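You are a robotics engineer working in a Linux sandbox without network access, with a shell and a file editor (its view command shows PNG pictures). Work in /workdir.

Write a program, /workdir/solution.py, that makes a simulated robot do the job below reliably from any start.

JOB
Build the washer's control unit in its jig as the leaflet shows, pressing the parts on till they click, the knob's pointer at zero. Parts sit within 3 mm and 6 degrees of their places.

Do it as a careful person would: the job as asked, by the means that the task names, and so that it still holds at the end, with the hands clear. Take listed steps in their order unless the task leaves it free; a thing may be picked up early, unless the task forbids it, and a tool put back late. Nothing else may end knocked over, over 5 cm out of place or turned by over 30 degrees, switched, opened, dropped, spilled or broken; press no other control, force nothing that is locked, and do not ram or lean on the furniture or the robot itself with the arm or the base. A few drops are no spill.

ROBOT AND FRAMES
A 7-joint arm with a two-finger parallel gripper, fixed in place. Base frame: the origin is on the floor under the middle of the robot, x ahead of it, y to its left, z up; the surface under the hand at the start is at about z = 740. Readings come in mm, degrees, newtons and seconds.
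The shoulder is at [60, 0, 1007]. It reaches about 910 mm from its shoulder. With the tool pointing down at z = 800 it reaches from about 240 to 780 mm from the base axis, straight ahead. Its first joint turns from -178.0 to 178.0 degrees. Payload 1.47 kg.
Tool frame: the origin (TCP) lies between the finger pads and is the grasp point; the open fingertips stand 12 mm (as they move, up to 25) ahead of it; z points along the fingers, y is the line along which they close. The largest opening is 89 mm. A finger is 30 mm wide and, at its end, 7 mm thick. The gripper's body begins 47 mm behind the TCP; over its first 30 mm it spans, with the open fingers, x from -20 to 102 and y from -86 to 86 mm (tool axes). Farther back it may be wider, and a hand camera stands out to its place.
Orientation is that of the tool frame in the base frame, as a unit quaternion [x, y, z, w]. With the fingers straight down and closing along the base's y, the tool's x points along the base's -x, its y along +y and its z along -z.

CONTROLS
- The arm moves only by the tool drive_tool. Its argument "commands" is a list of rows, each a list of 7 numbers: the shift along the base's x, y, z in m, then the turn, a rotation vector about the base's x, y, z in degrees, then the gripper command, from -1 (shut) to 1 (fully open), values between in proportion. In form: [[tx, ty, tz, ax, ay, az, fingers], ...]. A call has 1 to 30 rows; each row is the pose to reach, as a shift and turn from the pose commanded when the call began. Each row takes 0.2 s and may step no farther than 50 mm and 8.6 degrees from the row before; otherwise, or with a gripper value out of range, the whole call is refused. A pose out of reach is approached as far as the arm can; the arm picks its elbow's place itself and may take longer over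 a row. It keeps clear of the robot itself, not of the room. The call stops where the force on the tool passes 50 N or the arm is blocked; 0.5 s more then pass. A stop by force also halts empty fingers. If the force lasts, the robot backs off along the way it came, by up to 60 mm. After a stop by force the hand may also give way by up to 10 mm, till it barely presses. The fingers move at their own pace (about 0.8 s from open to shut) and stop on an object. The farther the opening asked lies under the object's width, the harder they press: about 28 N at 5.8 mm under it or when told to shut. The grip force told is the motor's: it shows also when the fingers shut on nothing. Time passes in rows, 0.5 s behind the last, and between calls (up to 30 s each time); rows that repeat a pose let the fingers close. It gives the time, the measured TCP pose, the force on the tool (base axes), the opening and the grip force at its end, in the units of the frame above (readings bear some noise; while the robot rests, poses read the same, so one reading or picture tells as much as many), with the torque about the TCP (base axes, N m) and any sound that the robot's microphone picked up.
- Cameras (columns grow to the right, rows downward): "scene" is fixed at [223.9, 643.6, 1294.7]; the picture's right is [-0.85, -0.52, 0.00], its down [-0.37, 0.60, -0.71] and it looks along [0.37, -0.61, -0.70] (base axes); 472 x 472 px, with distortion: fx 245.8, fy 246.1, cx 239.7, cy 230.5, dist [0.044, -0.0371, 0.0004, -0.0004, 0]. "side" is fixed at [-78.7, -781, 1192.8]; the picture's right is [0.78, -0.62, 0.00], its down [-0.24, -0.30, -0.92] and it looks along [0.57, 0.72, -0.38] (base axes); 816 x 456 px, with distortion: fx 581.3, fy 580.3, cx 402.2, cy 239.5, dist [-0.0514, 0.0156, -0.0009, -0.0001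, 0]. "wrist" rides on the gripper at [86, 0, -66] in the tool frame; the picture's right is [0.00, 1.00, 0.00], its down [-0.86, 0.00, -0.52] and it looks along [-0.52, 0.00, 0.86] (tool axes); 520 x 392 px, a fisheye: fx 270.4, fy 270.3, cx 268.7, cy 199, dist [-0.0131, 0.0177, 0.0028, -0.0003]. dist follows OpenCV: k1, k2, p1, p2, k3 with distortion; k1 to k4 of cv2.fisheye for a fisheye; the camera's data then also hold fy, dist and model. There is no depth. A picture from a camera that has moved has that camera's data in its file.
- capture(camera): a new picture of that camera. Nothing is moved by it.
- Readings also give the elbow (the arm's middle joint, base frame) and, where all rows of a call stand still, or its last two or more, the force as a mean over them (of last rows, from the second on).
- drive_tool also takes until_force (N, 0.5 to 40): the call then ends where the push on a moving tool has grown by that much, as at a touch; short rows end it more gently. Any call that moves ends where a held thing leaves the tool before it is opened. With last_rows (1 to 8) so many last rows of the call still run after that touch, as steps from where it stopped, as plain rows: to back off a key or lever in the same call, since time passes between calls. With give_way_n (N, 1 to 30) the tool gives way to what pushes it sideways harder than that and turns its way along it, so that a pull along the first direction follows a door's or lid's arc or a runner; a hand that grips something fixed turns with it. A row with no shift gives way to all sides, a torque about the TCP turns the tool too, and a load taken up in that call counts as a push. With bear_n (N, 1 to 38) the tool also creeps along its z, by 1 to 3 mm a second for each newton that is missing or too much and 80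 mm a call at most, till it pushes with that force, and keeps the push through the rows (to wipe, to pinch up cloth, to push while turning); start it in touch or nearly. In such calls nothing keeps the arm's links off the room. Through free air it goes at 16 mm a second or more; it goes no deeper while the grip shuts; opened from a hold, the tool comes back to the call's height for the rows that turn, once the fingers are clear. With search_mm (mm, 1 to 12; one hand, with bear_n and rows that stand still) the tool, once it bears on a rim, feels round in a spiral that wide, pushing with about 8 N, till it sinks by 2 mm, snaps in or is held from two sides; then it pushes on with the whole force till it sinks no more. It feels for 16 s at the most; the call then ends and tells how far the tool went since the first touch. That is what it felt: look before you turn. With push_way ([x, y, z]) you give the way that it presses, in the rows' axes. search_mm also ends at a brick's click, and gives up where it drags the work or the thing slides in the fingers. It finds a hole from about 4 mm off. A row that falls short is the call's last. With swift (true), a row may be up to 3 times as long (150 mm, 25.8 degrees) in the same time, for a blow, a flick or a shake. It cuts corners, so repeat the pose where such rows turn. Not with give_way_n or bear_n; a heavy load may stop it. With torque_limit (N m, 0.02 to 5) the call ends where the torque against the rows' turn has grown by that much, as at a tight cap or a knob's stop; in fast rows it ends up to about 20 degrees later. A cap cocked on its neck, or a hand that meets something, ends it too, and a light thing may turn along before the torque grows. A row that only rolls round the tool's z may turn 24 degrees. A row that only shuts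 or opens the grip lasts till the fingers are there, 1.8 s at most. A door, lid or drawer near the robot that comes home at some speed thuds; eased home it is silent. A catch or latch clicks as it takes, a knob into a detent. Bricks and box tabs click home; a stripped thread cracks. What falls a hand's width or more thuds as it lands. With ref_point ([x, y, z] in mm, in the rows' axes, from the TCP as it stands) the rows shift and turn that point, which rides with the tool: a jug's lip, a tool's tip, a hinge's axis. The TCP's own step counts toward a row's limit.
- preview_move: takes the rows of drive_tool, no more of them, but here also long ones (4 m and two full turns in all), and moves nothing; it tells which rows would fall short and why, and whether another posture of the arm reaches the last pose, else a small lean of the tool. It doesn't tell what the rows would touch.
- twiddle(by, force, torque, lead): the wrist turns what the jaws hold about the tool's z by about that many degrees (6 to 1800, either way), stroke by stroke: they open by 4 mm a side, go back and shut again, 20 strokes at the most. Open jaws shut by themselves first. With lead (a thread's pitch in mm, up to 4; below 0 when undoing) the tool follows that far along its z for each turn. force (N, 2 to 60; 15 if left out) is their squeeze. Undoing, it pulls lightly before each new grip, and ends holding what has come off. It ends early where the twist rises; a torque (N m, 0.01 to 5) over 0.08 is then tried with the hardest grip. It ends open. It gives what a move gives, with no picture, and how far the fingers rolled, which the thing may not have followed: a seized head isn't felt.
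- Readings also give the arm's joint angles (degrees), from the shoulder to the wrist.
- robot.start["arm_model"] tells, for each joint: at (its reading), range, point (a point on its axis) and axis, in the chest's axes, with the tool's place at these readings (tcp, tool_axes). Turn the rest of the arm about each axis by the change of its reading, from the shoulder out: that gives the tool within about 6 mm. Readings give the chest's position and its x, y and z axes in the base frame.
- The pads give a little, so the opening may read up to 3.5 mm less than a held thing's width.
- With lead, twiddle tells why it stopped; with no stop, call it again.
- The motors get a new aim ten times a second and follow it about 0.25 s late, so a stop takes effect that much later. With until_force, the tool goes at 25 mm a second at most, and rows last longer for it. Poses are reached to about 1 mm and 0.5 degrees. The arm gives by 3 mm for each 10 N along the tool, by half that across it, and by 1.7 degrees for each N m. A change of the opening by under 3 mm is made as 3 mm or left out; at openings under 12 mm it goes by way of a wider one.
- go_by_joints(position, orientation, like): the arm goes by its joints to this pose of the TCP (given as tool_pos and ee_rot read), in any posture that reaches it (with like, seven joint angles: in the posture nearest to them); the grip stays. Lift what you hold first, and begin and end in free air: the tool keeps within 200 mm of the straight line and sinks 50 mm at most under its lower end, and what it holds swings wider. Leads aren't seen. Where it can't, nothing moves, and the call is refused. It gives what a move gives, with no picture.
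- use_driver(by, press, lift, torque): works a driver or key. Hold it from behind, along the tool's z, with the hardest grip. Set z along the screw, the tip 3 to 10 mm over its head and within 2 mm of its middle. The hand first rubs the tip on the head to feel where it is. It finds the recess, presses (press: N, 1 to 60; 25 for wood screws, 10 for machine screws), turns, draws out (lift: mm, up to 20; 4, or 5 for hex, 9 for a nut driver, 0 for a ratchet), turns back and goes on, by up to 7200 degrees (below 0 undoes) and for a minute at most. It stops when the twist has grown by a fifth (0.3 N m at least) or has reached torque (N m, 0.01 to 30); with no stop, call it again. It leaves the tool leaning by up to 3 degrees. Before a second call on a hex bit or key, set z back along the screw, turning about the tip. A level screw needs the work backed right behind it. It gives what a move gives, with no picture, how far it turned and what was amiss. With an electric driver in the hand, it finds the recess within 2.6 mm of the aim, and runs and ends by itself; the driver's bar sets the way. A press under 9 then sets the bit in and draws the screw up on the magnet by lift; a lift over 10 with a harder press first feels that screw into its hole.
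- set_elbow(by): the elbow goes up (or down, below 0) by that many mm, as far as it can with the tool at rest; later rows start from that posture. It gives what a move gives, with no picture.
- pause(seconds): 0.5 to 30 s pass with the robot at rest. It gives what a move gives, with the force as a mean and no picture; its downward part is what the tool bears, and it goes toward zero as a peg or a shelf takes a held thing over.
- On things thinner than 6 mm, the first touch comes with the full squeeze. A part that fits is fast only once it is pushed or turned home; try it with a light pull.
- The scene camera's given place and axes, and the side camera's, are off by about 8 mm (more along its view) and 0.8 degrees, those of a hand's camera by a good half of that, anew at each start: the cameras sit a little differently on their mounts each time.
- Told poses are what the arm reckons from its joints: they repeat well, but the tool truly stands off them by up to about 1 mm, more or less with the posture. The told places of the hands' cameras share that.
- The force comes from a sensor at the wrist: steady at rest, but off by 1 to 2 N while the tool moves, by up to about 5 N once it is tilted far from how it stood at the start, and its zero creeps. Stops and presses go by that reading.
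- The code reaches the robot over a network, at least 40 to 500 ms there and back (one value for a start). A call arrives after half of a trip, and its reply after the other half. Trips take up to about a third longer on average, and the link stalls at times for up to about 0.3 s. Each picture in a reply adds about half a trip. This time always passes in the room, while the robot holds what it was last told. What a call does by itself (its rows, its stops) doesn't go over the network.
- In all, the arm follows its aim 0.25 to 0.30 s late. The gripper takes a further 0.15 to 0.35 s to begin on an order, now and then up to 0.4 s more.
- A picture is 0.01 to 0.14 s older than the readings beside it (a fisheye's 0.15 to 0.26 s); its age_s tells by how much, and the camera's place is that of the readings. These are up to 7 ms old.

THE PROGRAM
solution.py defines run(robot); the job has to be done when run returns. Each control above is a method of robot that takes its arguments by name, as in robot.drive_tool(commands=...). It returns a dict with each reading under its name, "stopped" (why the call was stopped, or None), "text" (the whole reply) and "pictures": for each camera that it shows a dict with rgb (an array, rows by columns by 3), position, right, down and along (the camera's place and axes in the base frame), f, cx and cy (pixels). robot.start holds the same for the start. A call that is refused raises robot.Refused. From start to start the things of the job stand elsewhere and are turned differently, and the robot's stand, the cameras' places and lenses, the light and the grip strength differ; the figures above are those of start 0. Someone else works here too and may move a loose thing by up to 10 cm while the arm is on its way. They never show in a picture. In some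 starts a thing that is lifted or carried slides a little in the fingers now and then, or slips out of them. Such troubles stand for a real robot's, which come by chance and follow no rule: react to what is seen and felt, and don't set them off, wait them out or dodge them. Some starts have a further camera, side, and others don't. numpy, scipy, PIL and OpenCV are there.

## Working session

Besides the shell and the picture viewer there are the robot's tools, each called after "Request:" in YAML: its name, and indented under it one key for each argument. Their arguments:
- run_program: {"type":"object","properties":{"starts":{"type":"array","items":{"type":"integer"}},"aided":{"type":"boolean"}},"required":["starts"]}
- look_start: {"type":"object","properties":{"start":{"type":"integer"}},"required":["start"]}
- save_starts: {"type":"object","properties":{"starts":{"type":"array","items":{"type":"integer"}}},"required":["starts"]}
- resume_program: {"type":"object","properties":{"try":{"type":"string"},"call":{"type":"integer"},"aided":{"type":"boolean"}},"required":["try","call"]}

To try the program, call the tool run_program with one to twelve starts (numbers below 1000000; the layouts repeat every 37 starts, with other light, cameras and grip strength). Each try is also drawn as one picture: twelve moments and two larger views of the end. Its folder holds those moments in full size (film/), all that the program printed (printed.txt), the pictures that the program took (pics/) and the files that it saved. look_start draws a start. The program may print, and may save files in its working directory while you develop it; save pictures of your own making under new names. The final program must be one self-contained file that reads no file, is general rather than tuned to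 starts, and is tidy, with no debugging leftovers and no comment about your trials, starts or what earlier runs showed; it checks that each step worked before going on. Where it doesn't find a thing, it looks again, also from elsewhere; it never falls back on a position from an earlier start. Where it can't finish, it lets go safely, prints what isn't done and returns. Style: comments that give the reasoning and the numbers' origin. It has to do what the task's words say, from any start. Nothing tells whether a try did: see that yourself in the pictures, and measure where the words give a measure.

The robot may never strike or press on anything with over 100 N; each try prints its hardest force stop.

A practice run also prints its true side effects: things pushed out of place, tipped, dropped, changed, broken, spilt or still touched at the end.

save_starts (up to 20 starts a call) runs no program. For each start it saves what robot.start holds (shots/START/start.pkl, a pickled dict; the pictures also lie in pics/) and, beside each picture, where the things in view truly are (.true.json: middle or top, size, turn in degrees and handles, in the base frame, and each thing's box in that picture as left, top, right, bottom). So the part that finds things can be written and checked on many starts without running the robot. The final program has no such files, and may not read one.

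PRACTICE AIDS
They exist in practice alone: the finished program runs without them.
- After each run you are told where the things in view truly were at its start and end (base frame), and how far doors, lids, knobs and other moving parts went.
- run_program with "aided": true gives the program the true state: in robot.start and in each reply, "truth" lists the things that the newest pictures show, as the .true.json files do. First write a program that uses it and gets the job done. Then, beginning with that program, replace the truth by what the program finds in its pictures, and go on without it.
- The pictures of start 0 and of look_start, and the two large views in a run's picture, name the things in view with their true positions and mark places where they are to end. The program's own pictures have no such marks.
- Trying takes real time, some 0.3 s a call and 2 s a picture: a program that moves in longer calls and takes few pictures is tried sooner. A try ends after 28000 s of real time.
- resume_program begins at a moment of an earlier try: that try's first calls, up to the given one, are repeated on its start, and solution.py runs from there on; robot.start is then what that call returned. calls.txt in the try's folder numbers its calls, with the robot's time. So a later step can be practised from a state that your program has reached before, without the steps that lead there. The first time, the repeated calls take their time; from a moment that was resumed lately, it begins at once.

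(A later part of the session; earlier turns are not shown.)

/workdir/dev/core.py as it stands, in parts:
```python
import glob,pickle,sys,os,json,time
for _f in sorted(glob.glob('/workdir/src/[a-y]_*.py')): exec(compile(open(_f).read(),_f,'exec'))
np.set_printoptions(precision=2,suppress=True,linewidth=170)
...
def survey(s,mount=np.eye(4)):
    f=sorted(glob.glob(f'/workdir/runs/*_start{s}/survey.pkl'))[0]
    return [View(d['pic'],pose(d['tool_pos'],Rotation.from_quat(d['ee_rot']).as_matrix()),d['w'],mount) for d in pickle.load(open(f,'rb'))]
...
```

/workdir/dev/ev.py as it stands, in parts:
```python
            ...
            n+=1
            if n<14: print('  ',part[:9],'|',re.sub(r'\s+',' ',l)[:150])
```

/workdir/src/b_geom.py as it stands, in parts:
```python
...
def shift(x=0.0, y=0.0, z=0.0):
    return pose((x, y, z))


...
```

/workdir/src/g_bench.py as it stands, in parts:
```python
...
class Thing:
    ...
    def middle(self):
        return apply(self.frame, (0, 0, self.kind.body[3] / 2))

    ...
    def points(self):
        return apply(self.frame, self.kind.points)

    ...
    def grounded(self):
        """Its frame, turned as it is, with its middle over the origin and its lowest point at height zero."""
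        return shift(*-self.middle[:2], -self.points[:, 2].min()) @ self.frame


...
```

Request:
run_program:
  starts: [74,75,76,77,78,79,80,81,82,83,84,85]
  aided: true

```text
start 74: the program ran to its end; ended at 786 s after 524 calls; force stops 0; side effects: none; picture: runs/024_start74/film.png
truly, at the start (base frame, mm): unit housing middle [369.0, 383.0, 748.0], turned -81.0 degrees; circuit board middle [633.0, 288.0, 750.0], turned -90.0 degrees; purple capacitor middle [289.0, -95.0, 749.0], turned -39.0 degrees; selector switch middle [383.0, -198.0, 751.0], turned -52.0 degrees; display module middle [330.0, -403.0, 748.0], turned 121.0 degrees; buzzer middle [374.0, -266.0, 748.0], turned 59.0 degrees; relay middle [277.0, 116.0, 748.0], turned 42.0 degrees; relay middle [512.0, -169.0, 748.0], turned 64.0 degrees; relay middle [549.0, -402.0, 748.0], turned -109.0 degrees; fascia middle [521.0, 348.0, 753.0], turned -78.0 degrees; display bezel middle [443.0, -296.0, 744.0], turned -121.0 degrees; dial ring middle [314.0, -34.0, 744.0], turned 108.0 degrees; programme knob middle [459.0, -220.0, 752.0], turned 119.0 degrees; red button cap middle [431.0, -166.0, 746.0], turned -44.0 degrees; grey button cap middle [582.0, -118.0, 746.0], turned -96.0 degrees; grey button cap middle [313.0, 19.0, 746.0], turned -167.0 degrees
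truly, at the end (base frame, mm): unit housing middle [456.0, 50.0, 759.0], turned -90.0 degrees; circuit board middle [456.0, 41.0, 767.0], turned -90.0 degrees; purple capacitor middle [456.0, 150.0, 768.0], turned -28.0 degrees; selector switch middle [456.0, 115.0, 777.0], turned 90.0 degrees; display module middle [456.0, 41.0, 768.0], turned -90.0 degrees; buzzer middle [456.0, 3.0, 767.0], turned -91.0 degrees; relay middle [456.0, -45.0, 768.0], turned 90.0 degrees; relay middle [456.0, -21.0, 768.0], turned -90.0 degrees; relay middle [456.0, -69.0, 768.0], turned 90.0 degrees; fascia middle [456.0, 41.0, 776.0], turned -90.0 degrees; display bezel middle [456.0, 41.0, 787.0], turned -90.0 degrees; dial ring middle [456.0, 115.0, 787.0], turned 16.0 degrees; programme knob middle [456.0, 115.0, 795.0], turned -91.0 degrees; red button cap middle [456.0, 155.0, 788.0], turned -74.0 degrees; grey button cap middle [455.0, -49.0, 788.0], turned 68.0 degrees; grey button cap middle [456.0, -5.0, 788.0], turned -77.0 degrees

start 75: the program ran to its end; ended at 1080 s after 669 calls; force stops 0; side effects: none; picture: runs/024_start75/film.png
truly, at the start (base frame, mm): unit housing middle [417.0, 480.0, 748.0], turned -76.0 degrees; circuit board middle [544.0, 502.0, 750.0], turned -95.0 degrees; purple capacitor middle [427.0, -155.0, 749.0], turned 51.0 degrees; selector switch middle [708.0, 24.0, 751.0], turned -35.0 degrees; display module middle [501.0, -254.0, 748.0], turned 98.0 degrees; buzzer middle [553.0, -300.0, 748.0], turned 17.0 degrees; relay middle [453.0, -361.0, 748.0], turned 141.0 degrees; relay middle [439.0, -116.0, 748.0], turned -21.0 degrees; relay middle [676.0, 117.0, 748.0], turned -138.0 degrees; fascia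 middle [744.0, 506.0, 753.0], turned -175.0 degrees; display bezel middle [397.0, -361.0, 744.0], turned 132.0 degrees; dial ring middle [435.0, 173.0, 744.0], turned -103.0 degrees; programme knob middle [808.0, -236.0, 752.0], turned -56.0 degrees; red button cap middle [692.0, -96.0, 746.0], turned 148.0 degrees; grey button cap middle [632.0, -79.0, 746.0], turned -95.0 degrees; grey button cap middle [517.0, -367.0, 746.0], turned 107.0 degrees
truly, at the end (base frame, mm): unit housing middle [556.0, 150.0, 759.0], turned -90.0 degrees; circuit board middle [556.0, 140.0, 767.0], turned -90.0 degrees; purple capacitor middle [556.0, 249.0, 768.0], turned 80.0 degrees; selector switch middle [556.0, 214.0, 777.0], turned 180.0 degrees; display module middle [556.0, 140.0, 768.0], turned -90.0 degrees; relay middle [556.0, 30.0, 768.0], turned 90.0 degrees; relay middle [556.0, 54.0, 768.0], turned 90.0 degrees; relay middle [556.0, 78.0, 768.0], turned -90.0 degrees; fascia middle [556.0, 140.0, 776.0], turned -90.0 degrees; display bezel middle [556.0, 140.0, 787.0], turned -90.0 degrees; dial ring middle [556.0, 214.0, 787.0], turned -57.0 degrees; programme knob middle [556.0, 214.0, 795.0], turned -90.0 degrees; red button cap middle [556.0, 254.0, 788.0], turned 147.0 degrees; grey button cap middle [556.0, 72.0, 788.0], turned 85.0 degrees; grey button cap middle [556.0, 50.0, 788.0], turned -44.0 degrees; grey button cap middle [556.0, 94.0, 788.0], turned 25.0 degrees

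start 76: the program ran to its end; ended at 1081 s after 552 calls; force stops 0; side effects: none; picture: runs/024_start76/film.png
truly, at the start (base frame, mm): unit housing middle [81.0, 580.0, 748.0], turned -46.0 degrees; circuit board middle [170.0, 717.0, 750.0], turned -58.0 degrees; purple capacitor middle [244.0, 451.0, 749.0], turned 177.0 degrees; selector switch middle [588.0, 336.0, 751.0], turned -131.0 degrees; display module middle [577.0, 55.0, 748.0], turned -106.0 degrees; buzzer middle [308.0, 336.0, 748.0], turned -67.0 degrees; relay middle [490.0, 246.0, 748.0], turned 84.0 degrees; relay middle [305.0, 290.0, 748.0], turned -110.0 degrees; relay middle [347.0, 270.0, 748.0], turned 87.0 degrees; fascia middle [302.0, 758.0, 753.0], turned -34.0 degrees; display bezel middle [670.0, 327.0, 744.0], turned 98.0 degrees; dial ring middle [699.0, 244.0, 744.0], turned 109.0 degrees; programme knob middle [561.0, 219.0, 752.0], turned 27.0 degrees; red button cap middle [462.0, 567.0, 746.0], turned -176.0 degrees; grey button cap middle [575.0, 380.0, 746.0], turned -139.0 degrees; grey button cap middle [390.0, 347.0, 746.0], turned 74.0 degrees
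truly, at the end (base frame, mm): unit housing middle [357.0, 499.0, 759.0], turned -45.0 degrees; circuit board middle [364.0, 491.0, 767.0], turned -45.0 degrees; purple capacitor middle [287.0, 568.0, 768.0], turned 132.0 degrees; selector switch middle [312.0, 544.0, 777.0], turned -135.0 degrees; display module middle [364.0, 491.0, 768.0], turned -45.0 degrees; buzzer middle [391.0, 464.0, 767.0], turned 23.0 degrees; relay middle [425.0, 430.0, 768.0], turned -45.0 degrees; relay middle [408.0, 447.0, 768.0], turned -44.0 degrees; relay middle [442.0, 413.0, 768.0], turned -45.0 degrees; fascia middle [364.0, 492.0, 776.0], turned -45.0 degrees; display bezel middle [364.0, 492.0, 787.0], turned 135.0 degrees; dial ring middle [312.0, 544.0, 787.0], turned 32.0 degrees; programme knob middle [312.0, 544.0, 795.0], turned -45.0 degrees; red button cap middle [284.0, 573.0, 788.0], turned 79.0 degrees; grey button cap middle [428.0, 428.0, 788.0], turned -4.0 degrees; grey button cap middle [397.0, 459.0, 788.0], turned 149.0 degrees

start 77: the program ran to its end; ended at 887 s after 565 calls; force stops 0; side effects: none; picture: runs/024_start77/film.png
truly, at the start (base frame, mm): unit housing middle [428.0, 497.0, 748.0], turned -78.0 degrees; circuit board middle [533.0, 459.0, 750.0], turned -91.0 degrees; purple capacitor middle [705.0, 137.0, 749.0], turned -167.0 degrees; selector switch middle [397.0, 127.0, 751.0], turned -164.0 degrees; display module middle [695.0, 73.0, 748.0], turned 133.0 degrees; buzzer middle [506.0, -182.0, 748.0], turned 77.0 degrees; relay middle [449.0, 190.0, 748.0], turned -92.0 degrees; relay middle [530.0, -99.0, 748.0], turned 34.0 degrees; relay middle [613.0, -78.0, 748.0], turned -44.0 degrees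; fascia middle [662.0, 430.0, 753.0], turned -112.0 degrees; display bezel middle [448.0, -130.0, 744.0], turned 180.0 degrees; dial ring middle [575.0, -372.0, 744.0], turned 77.0 degrees; programme knob middle [425.0, 66.0, 752.0], turned 113.0 degrees; red button cap middle [650.0, 255.0, 746.0], turned 92.0 degrees; grey button cap middle [370.0, -37.0, 746.0], turned 104.0 degrees; grey button cap middle [742.0, -166.0, 746.0], turned -50.0 degrees
truly, at the end (base frame, mm): unit housing middle [555.0, 150.0, 759.0], turned -90.0 degrees; circuit board middle [555.0, 141.0, 767.0], turned -90.0 degrees; purple capacitor middle [555.0, 250.0, 768.0], turned 102.0 degrees; selector switch middle [555.0, 215.0, 777.0], turned 0.0 degrees; display module middle [555.0, 141.0, 768.0], turned 89.0 degrees; buzzer middle [554.0, 103.0, 767.0], turned -88.0 degrees; relay middle [554.0, 79.0, 768.0], turned 89.0 degrees; relay middle [554.0, 55.0, 768.0], turned -90.0 degrees; relay middle [554.0, 31.0, 768.0], turned 90.0 degrees; fascia middle [555.0, 141.0, 776.0], turned -90.0 degrees; display bezel middle [555.0, 141.0, 787.0], turned -90.0 degrees; dial ring middle [555.0, 215.0, 787.0], turned 105.0 degrees; programme knob middle [555.0, 215.0, 795.0], turned -90.0 degrees; red button cap middle [556.0, 255.0, 788.0], turned 2.0 degrees; grey button cap middle [555.0, 73.0, 788.0], turned -77.0 degrees; grey button cap middle [554.0, 51.0, 788.0], turned 129.0 degrees

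start 78: the program ran to its end; ended at 926 s after 577 calls; force stops 0; side effects: none; picture: runs/024_start78/film.png
truly, at the start (base frame, mm): unit housing middle [81.0, 597.0, 748.0], turned -29.0 degrees; circuit board middle [195.0, 641.0, 750.0], turned -48.0 degrees; purple capacitor middle [559.0, 179.0, 749.0], turned 157.0 degrees; selector switch middle [585.0, 129.0, 751.0], turned 39.0 degrees; display module middle [649.0, 46.0, 748.0], turned -57.0 degrees; buzzer middle [333.0, 309.0, 748.0], turned 38.0 degrees; relay middle [688.0, 405.0, 748.0], turned 19.0 degrees; relay middle [589.0, 505.0, 748.0], turned 118.0 degrees; relay middle [697.0, 295.0, 748.0], turned 12.0 degrees; fascia middle [296.0, 742.0, 753.0], turned 161.0 degrees; display bezel middle [502.0, 160.0, 744.0], turned 55.0 degrees; dial ring middle [476.0, 548.0, 744.0], turned 28.0 degrees; programme knob middle [734.0, 252.0, 752.0], turned -88.0 degrees; red button cap middle [583.0, 266.0, 746.0], turned -47.0 degrees; grey button cap middle [435.0, 590.0, 746.0], turned 100.0 degrees; grey button cap middle [417.0, 272.0, 746.0], turned 170.0 degrees
truly, at the end (base frame, mm): unit housing middle [429.0, 428.0, 759.0], turned -45.0 degrees; circuit board middle [436.0, 421.0, 767.0], turned -45.0 degrees; purple capacitor middle [359.0, 498.0, 768.0], turned 98.0 degrees; selector switch middle [384.0, 473.0, 777.0], turned -135.0 degrees; display module middle [436.0, 421.0, 768.0], turned -45.0 degrees; buzzer middle [463.0, 394.0, 767.0], turned 159.0 degrees; relay middle [480.0, 377.0, 768.0], turned 135.0 degrees; relay middle [497.0, 360.0, 768.0], turned -44.0 degrees; relay middle [514.0, 343.0, 768.0], turned 135.0 degrees; fascia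 middle [436.0, 421.0, 776.0], turned -45.0 degrees; display bezel middle [436.0, 421.0, 787.0], turned 135.0 degrees; dial ring middle [384.0, 473.0, 787.0], turned -77.0 degrees; programme knob middle [384.0, 473.0, 795.0], turned -45.0 degrees; red button cap middle [355.0, 501.0, 788.0], turned -92.0 degrees; grey button cap middle [484.0, 373.0, 788.0], turned -124.0 degrees; grey button cap middle [468.0, 388.0, 788.0], turned 125.0 degrees

start 79: the program ran to its end; ended at 1115 s after 630 calls; force stops 0; side effects: none; picture: runs/024_start79/film.png
truly, at the start (base frame, mm): unit housing middle [114.0, 434.0, 748.0], turned 126.0 degrees; circuit board middle [147.0, 568.0, 750.0], turned -43.0 degrees; purple capacitor middle [493.0, 174.0, 749.0], turned -64.0 degrees; selector switch middle [534.0, 235.0, 751.0], turned 30.0 degrees; display module middle [711.0, 157.0, 748.0], turned -57.0 degrees; buzzer middle [516.0, 65.0, 748.0], turned 36.0 degrees; relay middle [257.0, 280.0, 748.0], turned -154.0 degrees; relay middle [667.0, 409.0, 748.0], turned -105.0 degrees; relay middle [496.0, 448.0, 748.0], turned 68.0 degrees; fascia middle [264.0, 688.0, 753.0], turned 144.0 degrees; display bezel middle [387.0, 216.0, 744.0], turned -26.0 degrees; dial ring middle [554.0, -31.0, 744.0], turned 109.0 degrees; programme knob middle [693.0, 222.0, 752.0], turned -173.0 degrees; red button cap middle [697.0, 327.0, 746.0], turned -61.0 degrees; grey button cap middle [807.0, 222.0, 746.0], turned -158.0 degrees; grey button cap middle [576.0, 334.0, 746.0], turned -165.0 degrees
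truly, at the end (base frame, mm): unit housing middle [393.0, 392.0, 759.0], turned -45.0 degrees; circuit board middle [400.0, 386.0, 767.0], turned -45.0 degrees; purple capacitor middle [324.0, 463.0, 768.0], turned -124.0 degrees; selector switch middle [348.0, 438.0, 777.0], turned 135.0 degrees; display module middle [400.0, 386.0, 768.0], turned -45.0 degrees; buzzer middle [427.0, 359.0, 767.0], turned 171.0 degrees; relay middle [461.0, 325.0, 768.0], turned -45.0 degrees; relay middle [478.0, 308.0, 768.0], turned 135.0 degrees; relay middle [444.0, 342.0, 768.0], turned 135.0 degrees; fascia middle [400.0, 386.0, 776.0], turned -45.0 degrees; display bezel middle [400.0, 386.0, 787.0], turned -45.0 degrees; dial ring middle [348.0, 438.0, 787.0], turned 139.0 degrees; programme knob middle [348.0, 438.0, 795.0], turned -45.0 degrees; red button cap middle [320.0, 466.0, 788.0], turned 100.0 degrees; grey button cap middle [464.0, 322.0, 788.0], turned -169.0 degrees; grey button cap middle [433.0, 353.0, 788.0], turned -75.0 degrees

start 80: the program ran to its end; ended at 1051 s after 699 calls; force stops 0; side effects: none; picture: runs/024_start80/film.png
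truly, at the start (base frame, mm): unit housing middle [84.0, 478.0, 748.0], turned -41.0 degrees; circuit board middle [117.0, 636.0, 750.0], turned 143.0 degrees; purple capacitor middle [427.0, 454.0, 749.0], turned -83.0 degrees; selector switch middle [313.0, 248.0, 751.0], turned 49.0 degrees; display module middle [590.0, 41.0, 748.0], turned 50.0 degrees; buzzer middle [347.0, 200.0, 748.0], turned -168.0 degrees; relay middle [404.0, 174.0, 748.0], turned 152.0 degrees; relay middle [709.0, 375.0, 748.0], turned -87.0 degrees; relay middle [633.0, 160.0, 748.0], turned -93.0 degrees; fascia middle [439.0, 571.0, 753.0], turned 143.0 degrees; display bezel middle [579.0, 185.0, 744.0], turned -132.0 degrees; dial ring middle [742.0, 303.0, 744.0], turned -2.0 degrees; programme knob middle [468.0, 182.0, 752.0], turned -150.0 degrees; red button cap middle [624.0, 461.0, 746.0], turned 173.0 degrees; grey button cap middle [657.0, 316.0, 746.0], turned -147.0 degrees; grey button cap middle [527.0, 93.0, 746.0], turned 21.0 degrees
truly, at the end (base frame, mm): unit housing middle [393.0, 392.0, 759.0], turned -45.0 degrees; circuit board middle [400.0, 385.0, 767.0], turned -45.0 degrees; purple capacitor middle [323.0, 462.0, 768.0], turned -58.0 degrees; selector switch middle [348.0, 437.0, 777.0], turned 135.0 degrees; display module middle [400.0, 385.0, 768.0], turned 135.0 degrees; buzzer middle [427.0, 358.0, 767.0], turned -48.0 degrees; relay middle [444.0, 341.0, 768.0], turned 135.0 degrees; relay middle [478.0, 307.0, 768.0], turned -45.0 degrees; relay middle [461.0, 324.0, 768.0], turned -45.0 degrees; fascia middle [400.0, 385.0, 776.0], turned -45.0 degrees; display bezel middle [400.0, 385.0, 787.0], turned -45.0 degrees; dial ring middle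 [348.0, 437.0, 787.0], turned 89.0 degrees; programme knob middle [348.0, 437.0, 795.0], turned -45.0 degrees; red button cap middle [319.0, 465.0, 788.0], turned 30.0 degrees; grey button cap middle [448.0, 337.0, 788.0], turned -12.0 degrees; grey button cap middle [464.0, 321.0, 788.0], turned 157.0 degrees

start 81: the program ran to its end; ended at 858 s after 547 calls; force stops 0; side effects: none; picture: runs/024_start81/film.png
truly, at the start (base frame, mm): unit housing middle [118.0, 399.0, 748.0], turned -51.0 degrees; circuit board middle [131.0, 562.0, 750.0], turned -45.0 degrees; purple capacitor middle [444.0, 60.0, 749.0], turned -125.0 degrees; selector switch middle [311.0, 234.0, 751.0], turned -37.0 degrees; display module middle [506.0, 123.0, 748.0], turned -24.0 degrees; buzzer middle [689.0, 89.0, 748.0], turned 34.0 degrees; relay middle [798.0, 245.0, 748.0], turned -127.0 degrees; relay middle [256.0, 178.0, 748.0], turned 105.0 degrees; relay middle [493.0, -25.0, 748.0], turned 94.0 degrees; fascia middle [296.0, 718.0, 753.0], turned -109.0 degrees; display bezel middle [382.0, 156.0, 744.0], turned -25.0 degrees; dial ring middle [498.0, 422.0, 744.0], turned 62.0 degrees; programme knob middle [648.0, 158.0, 752.0], turned 49.0 degrees; red button cap middle [641.0, 222.0, 746.0], turned 61.0 degrees; grey button cap middle [526.0, 40.0, 746.0], turned 48.0 degrees; grey button cap middle [669.0, 284.0, 746.0], turned -69.0 degrees
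truly, at the end (base frame, mm): unit housing middle [358.0, 357.0, 759.0], turned -45.0 degrees; circuit board middle [365.0, 350.0, 767.0], turned -45.0 degrees; purple capacitor middle [288.0, 427.0, 768.0], turned -171.0 degrees; selector switch middle [313.0, 402.0, 777.0], turned 135.0 degrees; display module middle [365.0, 350.0, 768.0], turned 135.0 degrees; buzzer middle [392.0, 323.0, 767.0], turned 169.0 degrees; relay middle [426.0, 289.0, 768.0], turned -45.0 degrees; relay middle [443.0, 272.0, 768.0], turned -46.0 degrees; fascia middle [365.0, 350.0, 776.0], turned -45.0 degrees; display bezel middle [365.0, 350.0, 787.0], turned -45.0 degrees; dial ring middle [312.0, 402.0, 787.0], turned 17.0 degrees; programme knob middle [313.0, 402.0, 795.0], turned -45.0 degrees; red button cap middle [284.0, 430.0, 788.0], turned -14.0 degrees; grey button cap middle [413.0, 302.0, 788.0], turned -177.0 degrees; grey button cap middle [397.0, 317.0, 788.0], turned 35.0 degrees; grey button cap middle [429.0, 286.0, 788.0], turned -124.0 degrees

start 82: the program ran to its end; ended at 886 s after 564 calls; force stops 0; side effects: none; picture: runs/024_start82/film.png
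truly, at the start (base frame, mm): unit housing middle [365.0, 544.0, 748.0], turned -92.0 degrees; circuit board middle [394.0, 277.0, 750.0], turned 6.0 degrees; purple capacitor middle [586.0, -347.0, 749.0], turned -17.0 degrees; selector switch middle [340.0, 185.0, 751.0], turned 148.0 degrees; display module middle [338.0, -69.0, 748.0], turned 94.0 degrees; buzzer middle [546.0, -195.0, 748.0], turned 40.0 degrees; relay middle [323.0, 128.0, 748.0], turned -107.0 degrees; relay middle [393.0, -399.0, 748.0], turned -84.0 degrees; relay middle [612.0, 30.0, 748.0], turned 76.0 degrees; fascia middle [607.0, 468.0, 753.0], turned 32.0 degrees; display bezel middle [599.0, -92.0, 744.0], turned -50.0 degrees; dial ring middle [296.0, 73.0, 744.0], turned 5.0 degrees; programme knob middle [735.0, -257.0, 752.0], turned 38.0 degrees; red button cap middle [380.0, -308.0, 746.0], turned 169.0 degrees; grey button cap middle [339.0, -440.0, 746.0], turned 109.0 degrees; grey button cap middle [536.0, 78.0, 746.0], turned -162.0 degrees
truly, at the end (base frame, mm): unit housing middle [455.0, 99.0, 759.0], turned -90.0 degrees; circuit board middle [455.0, 89.0, 767.0], turned -90.0 degrees; purple capacitor middle [455.0, 198.0, 768.0], turned -106.0 degrees; selector switch middle [455.0, 163.0, 777.0], turned 0.0 degrees; display module middle [455.0, 89.0, 768.0], turned 90.0 degrees; buzzer middle [455.0, 51.0, 767.0], turned 68.0 degrees; relay middle [455.0, 3.0, 768.0], turned 90.0 degrees; relay middle [455.0, -21.0, 768.0], turned 90.0 degrees; relay middle [455.0, 27.0, 768.0], turned -90.0 degrees; fascia middle [455.0, 90.0, 776.0], turned -90.0 degrees; display bezel middle [455.0, 90.0, 787.0], turned 90.0 degrees; dial ring middle [455.0, 164.0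, 787.0], turned -162.0 degrees; programme knob middle [455.0, 163.0, 795.0], turned -91.0 degrees; red button cap middle [455.0, 204.0, 788.0], turned 78.0 degrees; grey button cap middle [455.0, 0.0, 788.0], turned -11.0 degrees; grey button cap middle [455.0, 44.0, 788.0], turned -72.0 degrees

start 83: the program ran to its end; ended at 907 s after 567 calls; force stops 0; side effects: none; picture: runs/024_start83/film.png
truly, at the start (base frame, mm): unit housing middle [323.0, 525.0, 748.0], turned -105.0 degrees; circuit board middle [447.0, 475.0, 750.0], turned -91.0 degrees; purple capacitor middle [457.0, -84.0, 749.0], turned 144.0 degrees; selector switch middle [591.0, 99.0, 751.0], turned -84.0 degrees; display module middle [333.0, -160.0, 748.0], turned -72.0 degrees; buzzer middle [529.0, -291.0, 748.0], turned 58.0 degrees; relay middle [580.0, 158.0, 748.0], turned -112.0 degrees; relay middle [595.0, -25.0, 748.0], turned -133.0 degrees; relay middle [438.0, -248.0, 748.0], turned -162.0 degrees; fascia middle [682.0, 479.0, 753.0], turned 63.0 degrees; display bezel middle [692.0, -174.0, 744.0], turned 51.0 degrees; dial ring middle [307.0, -65.0, 744.0], turned 34.0 degrees; programme knob middle [619.0, -85.0, 752.0], turned -44.0 degrees; red button cap middle [374.0, -343.0, 746.0], turned -101.0 degrees; grey button cap middle [465.0, -170.0, 746.0], turned 85.0 degrees; grey button cap middle [288.0, 31.0, 746.0], turned 86.0 degrees
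truly, at the end (base frame, mm): unit housing middle [454.0, 149.0, 759.0], turned -90.0 degrees; circuit board middle [455.0, 140.0, 767.0], turned -90.0 degrees; purple capacitor middle [455.0, 249.0, 768.0], turned 69.0 degrees; selector switch middle [455.0, 214.0, 777.0], turned 89.0 degrees; display module middle [455.0, 140.0, 768.0], turned 90.0 degrees; buzzer middle [455.0, 102.0, 767.0], turned -78.0 degrees; relay middle [455.0, 78.0, 768.0], turned 89.0 degrees; relay middle [455.0, 54.0, 768.0], turned 90.0 degrees; relay middle [455.0, 30.0, 768.0], turned 90.0 degrees; fascia middle [454.0, 139.0, 776.0], turned -90.0 degrees; display bezel middle [454.0, 139.0, 787.0], turned -90.0 degrees; dial ring middle [454.0, 213.0, 787.0], turned -46.0 degrees; programme knob middle [455.0, 214.0, 795.0], turned -90.0 degrees; red button cap middle [454.0, 253.0, 788.0], turned 164.0 degrees; grey button cap middle [454.0, 49.0, 788.0], turned -66.0 degrees; grey button cap middle [454.0, 93.0, 788.0], turned 161.0 degrees

start 84: the program ran to its end; ended at 887 s after 520 calls; force stops 0; side effects: none; picture: runs/024_start84/film.png
truly, at the start (base frame, mm): unit housing middle [296.0, 332.0, 748.0], turned -85.0 degrees; circuit board middle [434.0, 314.0, 750.0], turned -84.0 degrees; purple capacitor middle [299.0, 35.0, 749.0], turned 15.0 degrees; selector switch middle [589.0, -138.0, 751.0], turned 150.0 degrees; display module middle [408.0, -434.0, 748.0], turned 150.0 degrees; buzzer middle [407.0, -186.0, 748.0], turned 55.0 degrees; relay middle [355.0, -209.0, 748.0], turned -35.0 degrees; relay middle [412.0, -357.0, 748.0], turned -90.0 degrees; relay middle [349.0, -62.0, 748.0], turned -16.0 degrees; fascia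 middle [543.0, 300.0, 753.0], turned -85.0 degrees; display bezel middle [526.0, -415.0, 744.0], turned 148.0 degrees; dial ring middle [289.0, -317.0, 744.0], turned 43.0 degrees; programme knob middle [583.0, -317.0, 752.0], turned -43.0 degrees; red button cap middle [332.0, -131.0, 746.0], turned 95.0 degrees; grey button cap middle [463.0, -253.0, 746.0], turned -29.0 degrees; grey button cap middle [541.0, -164.0, 746.0], turned -130.0 degrees
truly, at the end (base frame, mm): unit housing middle [456.0, 0.0, 759.0], turned -90.0 degrees; circuit board middle [455.0, -10.0, 767.0], turned -90.0 degrees; purple capacitor middle [455.0, 99.0, 768.0], turned -91.0 degrees; selector switch middle [455.0, 64.0, 777.0], turned -90.0 degrees; display module middle [455.0, -10.0, 768.0], turned -90.0 degrees; buzzer middle [455.0, -48.0, 767.0], turned -125.0 degrees; relay middle [455.0, -96.0, 768.0], turned 90.0 degrees; relay middle [455.0, -120.0, 768.0], turned 90.0 degrees; relay middle [455.0, -72.0, 768.0], turned 90.0 degrees; fascia middle [456.0, -10.0, 776.0], turned -90.0 degrees; display bezel middle [456.0, -10.0, 787.0], turned -90.0 degrees; dial ring middle [456.0, 64.0, 787.0], turned -3.0 degrees; programme knob middle [455.0, 64.0, 795.0], turned -90.0 degrees; red button cap middle [456.0, 104.0, 788.0], turned -67.0 degrees; grey button cap middle [456.0, -100.0, 788.0], turned 166.0 degrees; grey button cap middle [456.0, -78.0, 788.0], turned 6.0 degrees

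start 85: the program ran to its end; ended at 1167 s after 619 calls; force stops 0; side effects: none; picture: runs/024_start85/film.png
truly, at the start (base frame, mm): unit housing middle [147.0, 505.0, 748.0], turned -28.0 degrees; circuit board middle [116.0, 722.0, 750.0], turned -52.0 degrees; purple capacitor middle [666.0, 531.0, 749.0], turned -91.0 degrees; selector switch middle [722.0, 82.0, 751.0], turned 8.0 degrees; display module middle [580.0, 202.0, 748.0], turned 157.0 degrees; buzzer middle [521.0, 115.0, 748.0], turned -148.0 degrees; relay middle [547.0, 324.0, 748.0], turned 104.0 degrees; relay middle [482.0, 503.0, 748.0], turned -44.0 degrees; relay middle [312.0, 397.0, 748.0], turned 53.0 degrees; fascia middle [236.0, 788.0, 753.0], turned 116.0 degrees; display bezel middle [453.0, 294.0, 744.0], turned 155.0 degrees; dial ring middle [786.0, 332.0, 744.0], turned 29.0 degrees; programme knob middle [572.0, 513.0, 752.0], turned -90.0 degrees; red button cap middle [598.0, 314.0, 746.0], turned 38.0 degrees; grey button cap middle [385.0, 370.0, 746.0], turned -178.0 degrees; grey button cap middle [608.0, 456.0, 746.0], turned 88.0 degrees
truly, at the end (base frame, mm): unit housing middle [357.0, 498.0, 759.0], turned -45.0 degrees; circuit board middle [364.0, 491.0, 767.0], turned -45.0 degrees; purple capacitor middle [287.0, 568.0, 768.0], turned 97.0 degrees; selector switch middle [312.0, 544.0, 777.0], turned 135.0 degrees; display module middle [364.0, 491.0, 768.0], turned -45.0 degrees; buzzer middle [391.0, 464.0, 767.0], turned -13.0 degrees; relay middle [442.0, 413.0, 768.0], turned -45.0 degrees; relay middle [425.0, 430.0, 768.0], turned 135.0 degrees; relay middle [408.0, 447.0, 768.0], turned 135.0 degrees;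 fascia middle [364.0, 491.0, 776.0], turned -45.0 degrees; display bezel middle [364.0, 491.0, 787.0], turned -45.0 degrees; dial ring middle [312.0, 543.0, 787.0], turned -140.0 degrees; programme knob middle [312.0, 544.0, 795.0], turned -45.0 degrees; red button cap middle [283.0, 571.0, 788.0], turned -52.0 degrees; grey button cap middle [412.0, 443.0, 788.0], turned -96.0 degrees; grey button cap middle [427.0, 427.0, 788.0], turned 65.0 degrees
```

```bash
cd /workdir; python3 dev/ev.py '024_*' | cut -c1-150; cat runs/024_*/printed.txt | head; ls runs/024_start74 | grep -v pkl; ls runs/024_start74/film runs/024_start74/pics | head -30
```

```text
## 024_start74  785.8 c524 v95 END 737.05 46.97
calls.txt
film
film.png
log.txt
pics
printed.txt
solution.py
runs/024_start74/film:
00_0s.png
01_22s.png
02_60s.png
03_102s.png
04_145s.png
05_186s.png
06_258s.png
07_322s.png
08_445s.png
09_552s.png
10_715s.png
11_786s.png

runs/024_start74/pics:
000_scene.json
000_scene.png
000_side.json
000_side.png
000_wrist.json
000_wrist.png
003_wrist.json
003_wrist.png
007_wrist.json
007_wrist.png
010_wrist.json
010_wrist.png
014_wrist.json
014_wrist.png
017_wrist.jsonTraceback (most recent call last):
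  File "/workdir/dev/ev.py", line 14, in <module>
    if ' base ' in l and float(l.split()[-1])<.45: show=True
                         ~~~~~^^^^^^^^^^^^^^^
ValueError: could not convert string to float: '0.65)'
```

```bash
cd /workdir; sed -i "s/float(l.split()\[-1\])<.45/max(map(float,re.findall(r'([0-9.]+)\\\\)',l) or [0]))<.45/" dev/ev.py; sed -i "s/if n<14:/if n<9:/" dev/ev.py; python3 dev/ev.py '024_*' | cut -c1-135
```

```text
## 024_start74  785.8 c524 v95 END 737.05 46.97
   relay 62 |  347.9 c232 !! stopped in row 3: the force on the tool changed by as much as was asked; the commanded pose now lies on th
   fascia 0 |  456.5 c306 v58 truth in tool fascia [ 1.99 -0.77 -0.69] -0.18 0
   red cap - |  603.4 c406 v75 truth in tool red button cap [ 1.64 -0.34 -0.68] 0.16 0
   grey cap  |  641.7 c431 v80 touch [0.44 0.82 4.1 ] [-0.16 0. 0.03] (-0.50 0.10 0.30) False 13.60
   grey cap  |  677.1 c454 v84 touch [-0.45 0.64 3.8 ] [-0.16 0. -0.06] (-0.40 0.30 0.00) False 13.60
   grey cap  |  711.0 c477 v88 touch [-0.57 -0.11 3.7 ] [-0.32 -0.16 0.33] (0.00 -1.20 0.00) False 14.00
## 024_start75 1079.1 c668 v131 END 982.72 67.66
   housing 0 |  110.6 c73 v20 SLID [-0.86 0. 1.79] -0.29
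   circuit b |  140.0 c93 v23 truth in tool circuit board [ 2.03 0.47 -0.99] -0.04 0
   circuit b |  163.0 c107 v25 truth in tool circuit board [-1.02 -0.14 -3.38] -0.10 0
   circuit b |  171.2 c111 v26 truth in tool circuit board [ 1.11 0.71 -3.51] 0.16 1
   circuit b |  171.2 c111 v27 SLID [ 0.6 -0. -1.98] -0.11
   capacitor |  207.0 c134 v30 truth in tool purple capacitor [-1.55 -1. -1.65] -0.08 1
   selector  |  293.6 c184 v36 truth in tool selector switch [-0.17 -1.09 -2.1 ] 0.00 0
   relay 86 |  441.2 c277 !! the held thing left the tool; the commanded pose is now the measured one ['heard: thud'] 0.0
## 024_start76 1080.2 c550 v99 END 883.90 57.30
   circuit b |  201.0 c108 v25 truth in tool circuit board [ 1.59 -0.28 -2.02] 0.08 0
   circuit b |  210.4 c112 v26 truth in tool circuit board [ 0.14 -0.36 -1.97] 0.03 0
   circuit b |  210.4 c112 v27 SLID [ 1.37 0. -2.11] -0.18
   selector  |  294.2 c156 v34 !! REFUSED it found no way there; nothing moved [502.5 291.05 890. ] [ 31.23 9. 0. 123.48 13.91 35.63 13
   relay 110 |  580.6 c298 v57 touch [-0.24 1.08 4.2 ] [ 0. -0. 0.09] (0.80 -0.60 0.10) False 19.20
   fascia 0 |  619.6 c317 v61 !! REFUSED it found no way there; nothing moved [172.45 632.49 890. ] [ 84.64 49.05 0. 56.81 -12.86 84.01
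## 024_start77  887.1 c564 v102 END 854.14 49.32
   circuit b |  136.7 c93 v23 NOTE bad grip
   circuit b |  150.8 c105 v26 looked round (<circuit board [571.8 523.6] -91 b=0.86>)
   circuit b |  150.8 c105 v26 seen circuit board None None
   circuit b |  163.0 c112 v27 truth in tool circuit board [-1.66 0.7 -0.32] -0.15 0
   circuit b |  185.8 c126 v29 truth in tool circuit board [ 1.1 -0.61 -1.7 ] 0.13 0
   circuit b |  194.0 c130 v30 truth in tool circuit board [ 0.56 0.25 -2.1 ] 0.49 0
   circuit b |  194.0 c130 v31 SLID [ 1.98 -0. -2.56] 0.03
   selector  |  284.3 c186 v39 !! REFUSED it found no way there; nothing moved [431.73 272.08 890.3 ] [ 55.16 40.68 0. 84.18 -35.43 107
## 024_start78  925.4 c575 v99 END 828.02 57.52
   housing 0 |  118.8 c76 v20 touch [-0.56 -0.64 7.7 ] [ 0.08 -0.41 0.33] (0.30 -0.10 0.40) False 59.30
   housing 0 |  129.7 c78 !! stopped in row 3: it sank and bears again, or is held from two sides; the commanded pose is now the measur
   housing 0 |  129.7 c78 v20 search [-0.49 0.56 -0.4 ] [ 0.24 2.38 -0.18] (0.50 -0.30 0.30) False 59.30
   selector  |  244.5 c155 v33 !! REFUSED it found no way there; nothing moved [559.84 103.24 889.26] [ -10.84 32.02 0. 100.2 53.32 87.
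   fascia 0 |  558.1 c341 v61 !! REFUSED it found no way there; nothing moved [201.44 584.08 889.32] [ 81.86 30.88 0. 88.28 -17.65 64.1
   red cap - |  768.8 c470 v80 truth in tool red button cap [ 0.43 -0.18 -1.69] -0.23 0
   grey cap  |  806.4 c495 v85 touch [-0.22 0.6 4.3 ] [ 0.11 -0.04 -0.09] (0.40 -1.30 1.20) False 13.70
   grey cap  |  875.6 c541 v93 touch [-0.47 0.01 4.1 ] [ 0.11 -0.04 0.28] (0.50 -0.60 0.50) False 14.10
## 024_start79 1115.0 c628 v108 END 958.09 61.10
   circuit b |  160.9 c93 v23 NOTE bad grip
   circuit b |  175.4 c105 v26 looked round (<circuit board [107.6 658.9] -43 b=0.89>)
   circuit b |  175.4 c105 v26 seen circuit board None None
   selector  |  291.0 c173 v37 !! REFUSED it found no way there; nothing moved [527.49 205.07 889.75] [ 1.18 31.96 0. 100.23 53.32 87.6
   fascia 0 |  591.1 c340 v63 refitted <fascia [264.1 687.7] 144 b=0.48> 0.48
   fascia 0 |  600.2 c345 v64 !! REFUSED it found no way there; nothing moved [210.33 520.41 889.81] [ 75.47 12.9 0. 116.71 -7.78 42.1 
## 024_start80 1051.1 c699 v136 END 986.01 66.12
   circuit b |  139.1 c99 v25 SLID [1.71 0. 0.39] 0.19
   selector  |  283.6 c190 v37 touch [-0.08 -0.25 3.7 ] [ 0.17 -0.19 0.02] (0.60 -0.60 0.30) False 22.00
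   relay 62 |  381.5 c259 v49 SLID? [-2.62 0. 0. ] 0.82
   relay 62 |  439.4 c294 v57 touch [-0.43 0.95 4. ] [-0.04 -0.11 -0.29] (0.20 -0.50 0.50) False 18.90
   relay 62 |  443.3 c296 !! stopped in row 3: it sank and bears again, or is held from two sides; the commanded pose is now the measur
   relay 62 |  443.3 c296 v57 search [-0.22 -1.53 0.3 ] [ 0.36 -0.03 -0.29] (0.20 -0.20 0.70) True 18.90
   fascia 0 |  587.8 c395 v78 SLID [-2.13 0. -0.69] -0.13
   dial ring |  645.9 c430 !! the held thing left the tool; the commanded pose is now the measured one ['heard: thud'] 18.9
## 024_start81  857.5 c547 v101 END 797.41 53.77
   fascia 0 |  501.9 c314 v59 refitted <fascia [296.9 718.4] -109 b=0.47> 0.47
   fascia 0 |  524.5 c328 v61 refitted <fascia [255.8 535.4] 40 b=0.47> 0.47
   grey cap  |  805.2 c513 v95 touch [-0.31 0.66 4.7 ] [ 0.11 -0.04 0.03] (-1.40 0.40 0.40) False 13.50
## 024_start82  885.8 c563 v104 END 811.47 51.70
   selector  |  209.3 c141 v32 !! REFUSED it found no way there; nothing moved [425.5 311.57 890.03] [ 64.07 27.48 0. 107.12 -52.59 86.
   buzzer 38 |  329.9 c207 v42 SLID? [-2.81 0. -0. ] 0.79
   relay 110 |  492.8 c310 v61 truth in tool relay [-1.68 -0.71 -0.69] -0.49 0
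## 024_start83  907.0 c566 v107 END 837.72 57.88
   housing 0 |  116.5 c76 v20 touch [-0.6 0.17 7.8 ] [0.24 0.08 0.28] (-0.10 0.40 -0.70) False 59.20
   selector  |  255.3 c174 v43 !! REFUSED it found no way there; nothing moved [595.33 73.61 890.08] [ -13.69 36.63 0. 92.78 53.98 88.6
   relay 62 |  426.7 c266 !! stopped in row 3: it sank and bears again, or is held from two sides; the commanded pose is now the measur
   relay 62 |  426.7 c266 v57 search [3.35 0.68 1.3 ] [ 0.97 -0.49 0.98] (-0.60 0.20 1.70) False 18.80
   red cap - |  742.7 c463 v89 touch [-0.21 -0.51 4.9 ] [-0.08 -0.08 0.34] (-1.20 0.70 0.50) False 13.60
## 024_start84  886.7 c519 v96 END 838.32 45.33
   selector  |  256.8 c152 v33 !! REFUSED it found no way there; nothing moved [ 595.41 -196. 889.88] [ -40.72 41.82 0. 84.4 54.53 89.8
   relay 110 |  510.5 c290 v55 touch [-0.47 0.19 4.7 ] [ 0. -0. 0.06] (-0.80 0.20 0.30) False 18.70
   red cap - |  711.9 c413 v77 touch [-0.03 -0.45 4.4 ] [-0. 0.16 -0.04] (-0.90 0.80 0.70) False 14.10
   grey cap  |  789.9 c462 v86 touch [-0.27 0.32 4.3 ] [ 0. 0. -0.3] (-0.80 -0.20 -0.40) False 14.10
   green cap |  869.4 c508 v94 touch [0.4 0.31 4. ] [-0.16 0.16 0.36] (-1.00 0.10 0.20) False 14.10
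## 024_start85 1166.5 c619 v105 END 963.08 65.00
   circuit b |  194.4 c108 v25 truth in tool circuit board [ 1.73 -0.54 -1.88] -0.03 0
   circuit b |  200.2 c112 v26 truth in tool circuit board [ 1.51 -0.07 -2.15] 0.13 0
   circuit b |  200.2 c112 v27 SLID [ 1.38 0. -1.92] -0.12
   display m |  420.7 c226 v42 truth in tool display module [-0.25 1.83 0.62] 0.28 1
   fascia 0 |  630.6 c339 v62 refitted <fascia [235.6 787. ] 116 b=0.48> 0.48
```

```bash
cd /workdir; sed -n '/===== circuit/,/===== capac/p' runs/024_start76/log.txt | sed -E 's/ +/ /g' | cut -c1-170; sed -n '/===== relay 62/,/===== relay 86/p' runs/024_start83/log.txt | sed -E 's/ +/ /g' | cut -c1-170;  sed -n '/===== relay 62/,/===== relay 86/p' runs/024_start80/log.txt | sed -E 's/ +/ /g' | cut -c1-150 | grep -v 'base\|refitted'
```

```text
 161.5 c87 v22 ===== circuit board 0
 166.6 c90 v23 refitted <circuit board [169.4 717.4] -58 b=0.83> 0.83
 166.6 c90 v23 seen circuit board <circuit board [169.4 717.4] -58 b=0.83> (<shift yaw -58 lean 20/0> ([[139.3 564.2 738. ]] [[139.3 564.2 738. ]]))
 173.6 c93 v23 gripped 22.00 22 27.90 [ 0.09 -0.24 -0.62]
 173.6 c94 v23 truth in tool circuit board [-1.44 -0.04 -0.52] -0.08 0
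 173.6 c94 v24 held [-0.24 0.35 -0.53] [ 0. 0.07 -0.08] 0.67
 185.7 c98 v24 laid [-0.23 0.5 1.7 ] (0.40 -0.50 0.80) 22.00
 194.0 c104 v25 refitted <circuit board [138.9 566.3] 112 b=0.55> 0.55
 194.0 c104 v25 seen circuit board <circuit board [138.9 566.3] 112 b=0.55> (<seat yaw -248 lean 0/0> None)
 201.0 c107 v25 gripped 22.00 22 27.50 [ 0.07 -0.18 -0.22]
 201.0 c108 v25 truth in tool circuit board [ 1.59 -0.28 -2.02] 0.08 0
 201.0 c108 v26 held [ 1.2 0.04 -1.96] [-0. -0.17 -0.12] 0.70
 210.4 c112 v26 truth in tool circuit board [ 0.14 -0.36 -1.97] 0.03 0
 210.4 c112 v27 held [ 1.37 0.2 -2.25] [-0. -0.18 -0.08] 0.74
 210.4 c112 v27 SLID [ 1.37 0. -2.11] -0.18
 215.6 c114 v27 touch [0.5 0.64 0.32] [-0.23 0.16 0.12] (0.60 0.00 0.40) False 22.00
 217.6 c115 v27 light [0.5 0.93 0.22] [-0.02 0.07 0.12] (0.10 -2.30 11.40) False 22.00
 218.9 c116 v27 unloaded [0.36 0.64 0.22] [-0.02 0.07 0.12] (0.50 -0.90 1.10) False 22.00
 233.3 c125 v29 base housing ([-0.01 0.72] 0.02 0.56) ([-1.33 0.51] 0.07 0.58)
 233.3 c125 v29 base circuit board ([-0.74 1.33] -0.11 0.57) ([-1.85 1.01] -0.12 0.48)
 233.3 c125 v29 ===== capacitor -109
 395.6 c252 v55 ===== relay 62
 399.4 c255 v56 seen relay <relay [580.7 156.7] 67 b=0.80> (<seat yaw 67 lean 0/0> None)
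 405.1 c258 v56 gripped 19.20 19 27.50 [-0.12 0.33 -0.42]
 412.7 c262 v56 truth in tool relay [-1.02 -0.46 -0.08] 0.49 1
 412.7 c262 v57 base circuit board ([ 0.82 -0.28] 0.05 0.71)
 412.7 c262 v57 held [-1.48 -0.17 -0. ] [-0. -0. 0.85] 0.53
 416.2 c264 v57 touch [-0.06 -0.11 3.4 ] [-0.24 0.24 -0.32] (-0.60 1.50 -0.10) False 19.20
 417.9 c265 v57 light [-0.14 2.29 3.5 ] [-0.32 0.32 -0.24] (0.30 0.10 11.00) False 19.20
 426.7 c266 !! stopped in row 3: it sank and bears again, or is held from two sides; the commanded pose is now the measured one [] 18.8
 426.7 c266 v57 search [3.35 0.68 1.3 ] [ 0.97 -0.49 0.98] (-0.60 0.20 1.70) False 18.80
 428.3 c267 v57 press [ 2.95 1.48 -0.3 ] [ 0.24 -0.41 0.82] (-0.60 0.40 22.30) True 18.80
 429.4 c268 v57 unloaded [ 2.75 1.38 -0. ] [ 0.32 -0.16 0.82] (-0.60 -0.30 0.70) True 18.80
 441.9 c277 v59 base housing ([0.27 0.5 ] 0.23 0.60) ([-0.77 -0.8 ] 0.26 0.47)
 441.9 c277 v59 base circuit board ([-0.59 0.72] 0.31 0.54) ([-1.33 -0.66] 0.23 0.71)
 441.9 c277 v59 inspected ([0.58 0.55] -1.44 0.71) ([0.26 0.16] 1.74 0.73)
 441.9 c277 v59 ===== relay 86
 366.0 c249 v47 ===== relay 62
 370.0 c252 v48 seen relay <relay [404.7 173.3] -28 b=0.87> (<seat yaw -208 lean 0/0> None)
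 375.2 c255 v48 gripped 18.90 19 27.80 [-0.06 0.14 -0.33]
 381.5 c259 v48 truth in tool relay [-1.28 0.41 -0.29] 0.13 1
 381.5 c259 v49 held [-2.62 0.19 0. ] [ 0. -0. 0.42] 0.82
 381.5 c259 v49 SLID? [-2.62 0. 0. ] 0.82
 392.3 c263 v49 laid [ 0.38 0.48 -0.2 ] (0.40 -0.40 0.60) 18.90
 418.8 c282 v55 examined 3 <relay [520. 223.9] 55 b=0.81>
 424.8 c285 v56 seen relay <relay [520.2 224.4] 56 b=0.79> (<seat yaw -124 lean 0/0> None)
 431.4 c288 v56 gripped 18.90 19 27.30 [ 0.05 -0.14 0.17]
 436.0 c292 v56 truth in tool relay [-0.12 -0.37 0.2 ] 0.28 0
 436.0 c292 v57 held [-1.08 -0.1 0. ] [-0. -0. 1.27] 0.87
 439.4 c294 v57 touch [-0.43 0.95 4. ] [-0.04 -0.11 -0.29] (0.20 -0.50 0.50) False 18.90
 441.0 c295 v57 light [-0.57 0.81 3.8 ] [-0.12 0.3 -0.04] (0.20 -1.20 12.00) False 18.90
 443.3 c296 !! stopped in row 3: it sank and bears again, or is held from two sides; the commanded pose is now the measured one [] 18.9
 443.3 c296 v57 search [-0.22 -1.53 0.3 ] [ 0.36 -0.03 -0.29] (0.20 -0.20 0.70) True 18.90
 444.4 c297 v57 unloaded [-0.15 -1.46 0.3 ] [ 0.19 0.17 -0.29] (0.20 -0.10 0.60) True 18.90
 457.4 c306 v59 inspected ([ 0.5 -0.22] 0.25 0.87) ([-0.21 0.02] 1.53 0.77)
 457.4 c306 v59 ===== relay 86
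```

```bash
cd /workdir; python3 - <<'E'
def sub(f, a, b):
    p='/workdir/src/'+f; s=open(p).read()
    assert s.count(a)==1,(f,a,s.count(a))
    open(p,'w').write(s.replace(a,b))
sub('g_bench.py','''        return shift(*-self.middle[:2], -self.points[:, 2].min()) @ self.frame
''','''        lowest = min(self.points[:, 2].min(), self.frame[2, 3])     # not every shape has an edge at its foot
        return shift(*-self.middle[:2], -lowest) @ self.frame
''')
E
cat > dev/ends.py <<'E'
"""The last wrist picture of each run, cropped round the unit: ends.py PATTERN"""
import sys,glob,cv2,numpy as np
ims=[]
for run in sorted(glob.glob('/workdir/runs/'+sys.argv[1]),key=lambda r:int(r.split('start')[-1])):
    f=sorted(glob.glob(run+'/pics/*_wrist.png'),key=lambda f:int(f.split('/')[-1].split('_')[0]))[-1]
    im=cv2.imread(f)[5:290,205:335]
    im=cv2.resize((255*(im/255.)**.8).astype(np.uint8),None,fx=2.2,fy=2.2,interpolation=cv2.INTER_CUBIC)
    cv2.putText(im,run.split('start')[-1],(3,22),0,.8,(0,255,255),2); ims.append(im)
while len(ims)%6 and len(ims)>6: ims.append(0*ims[0])
cv2.imwrite('/workdir/tmp/ends.png',np.vstack([np.hstack(ims[k:k+6]) for k in range(0,len(ims),6)]))
E
python3 dev/ends.py '024_*'
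```

```text
(no output)
```

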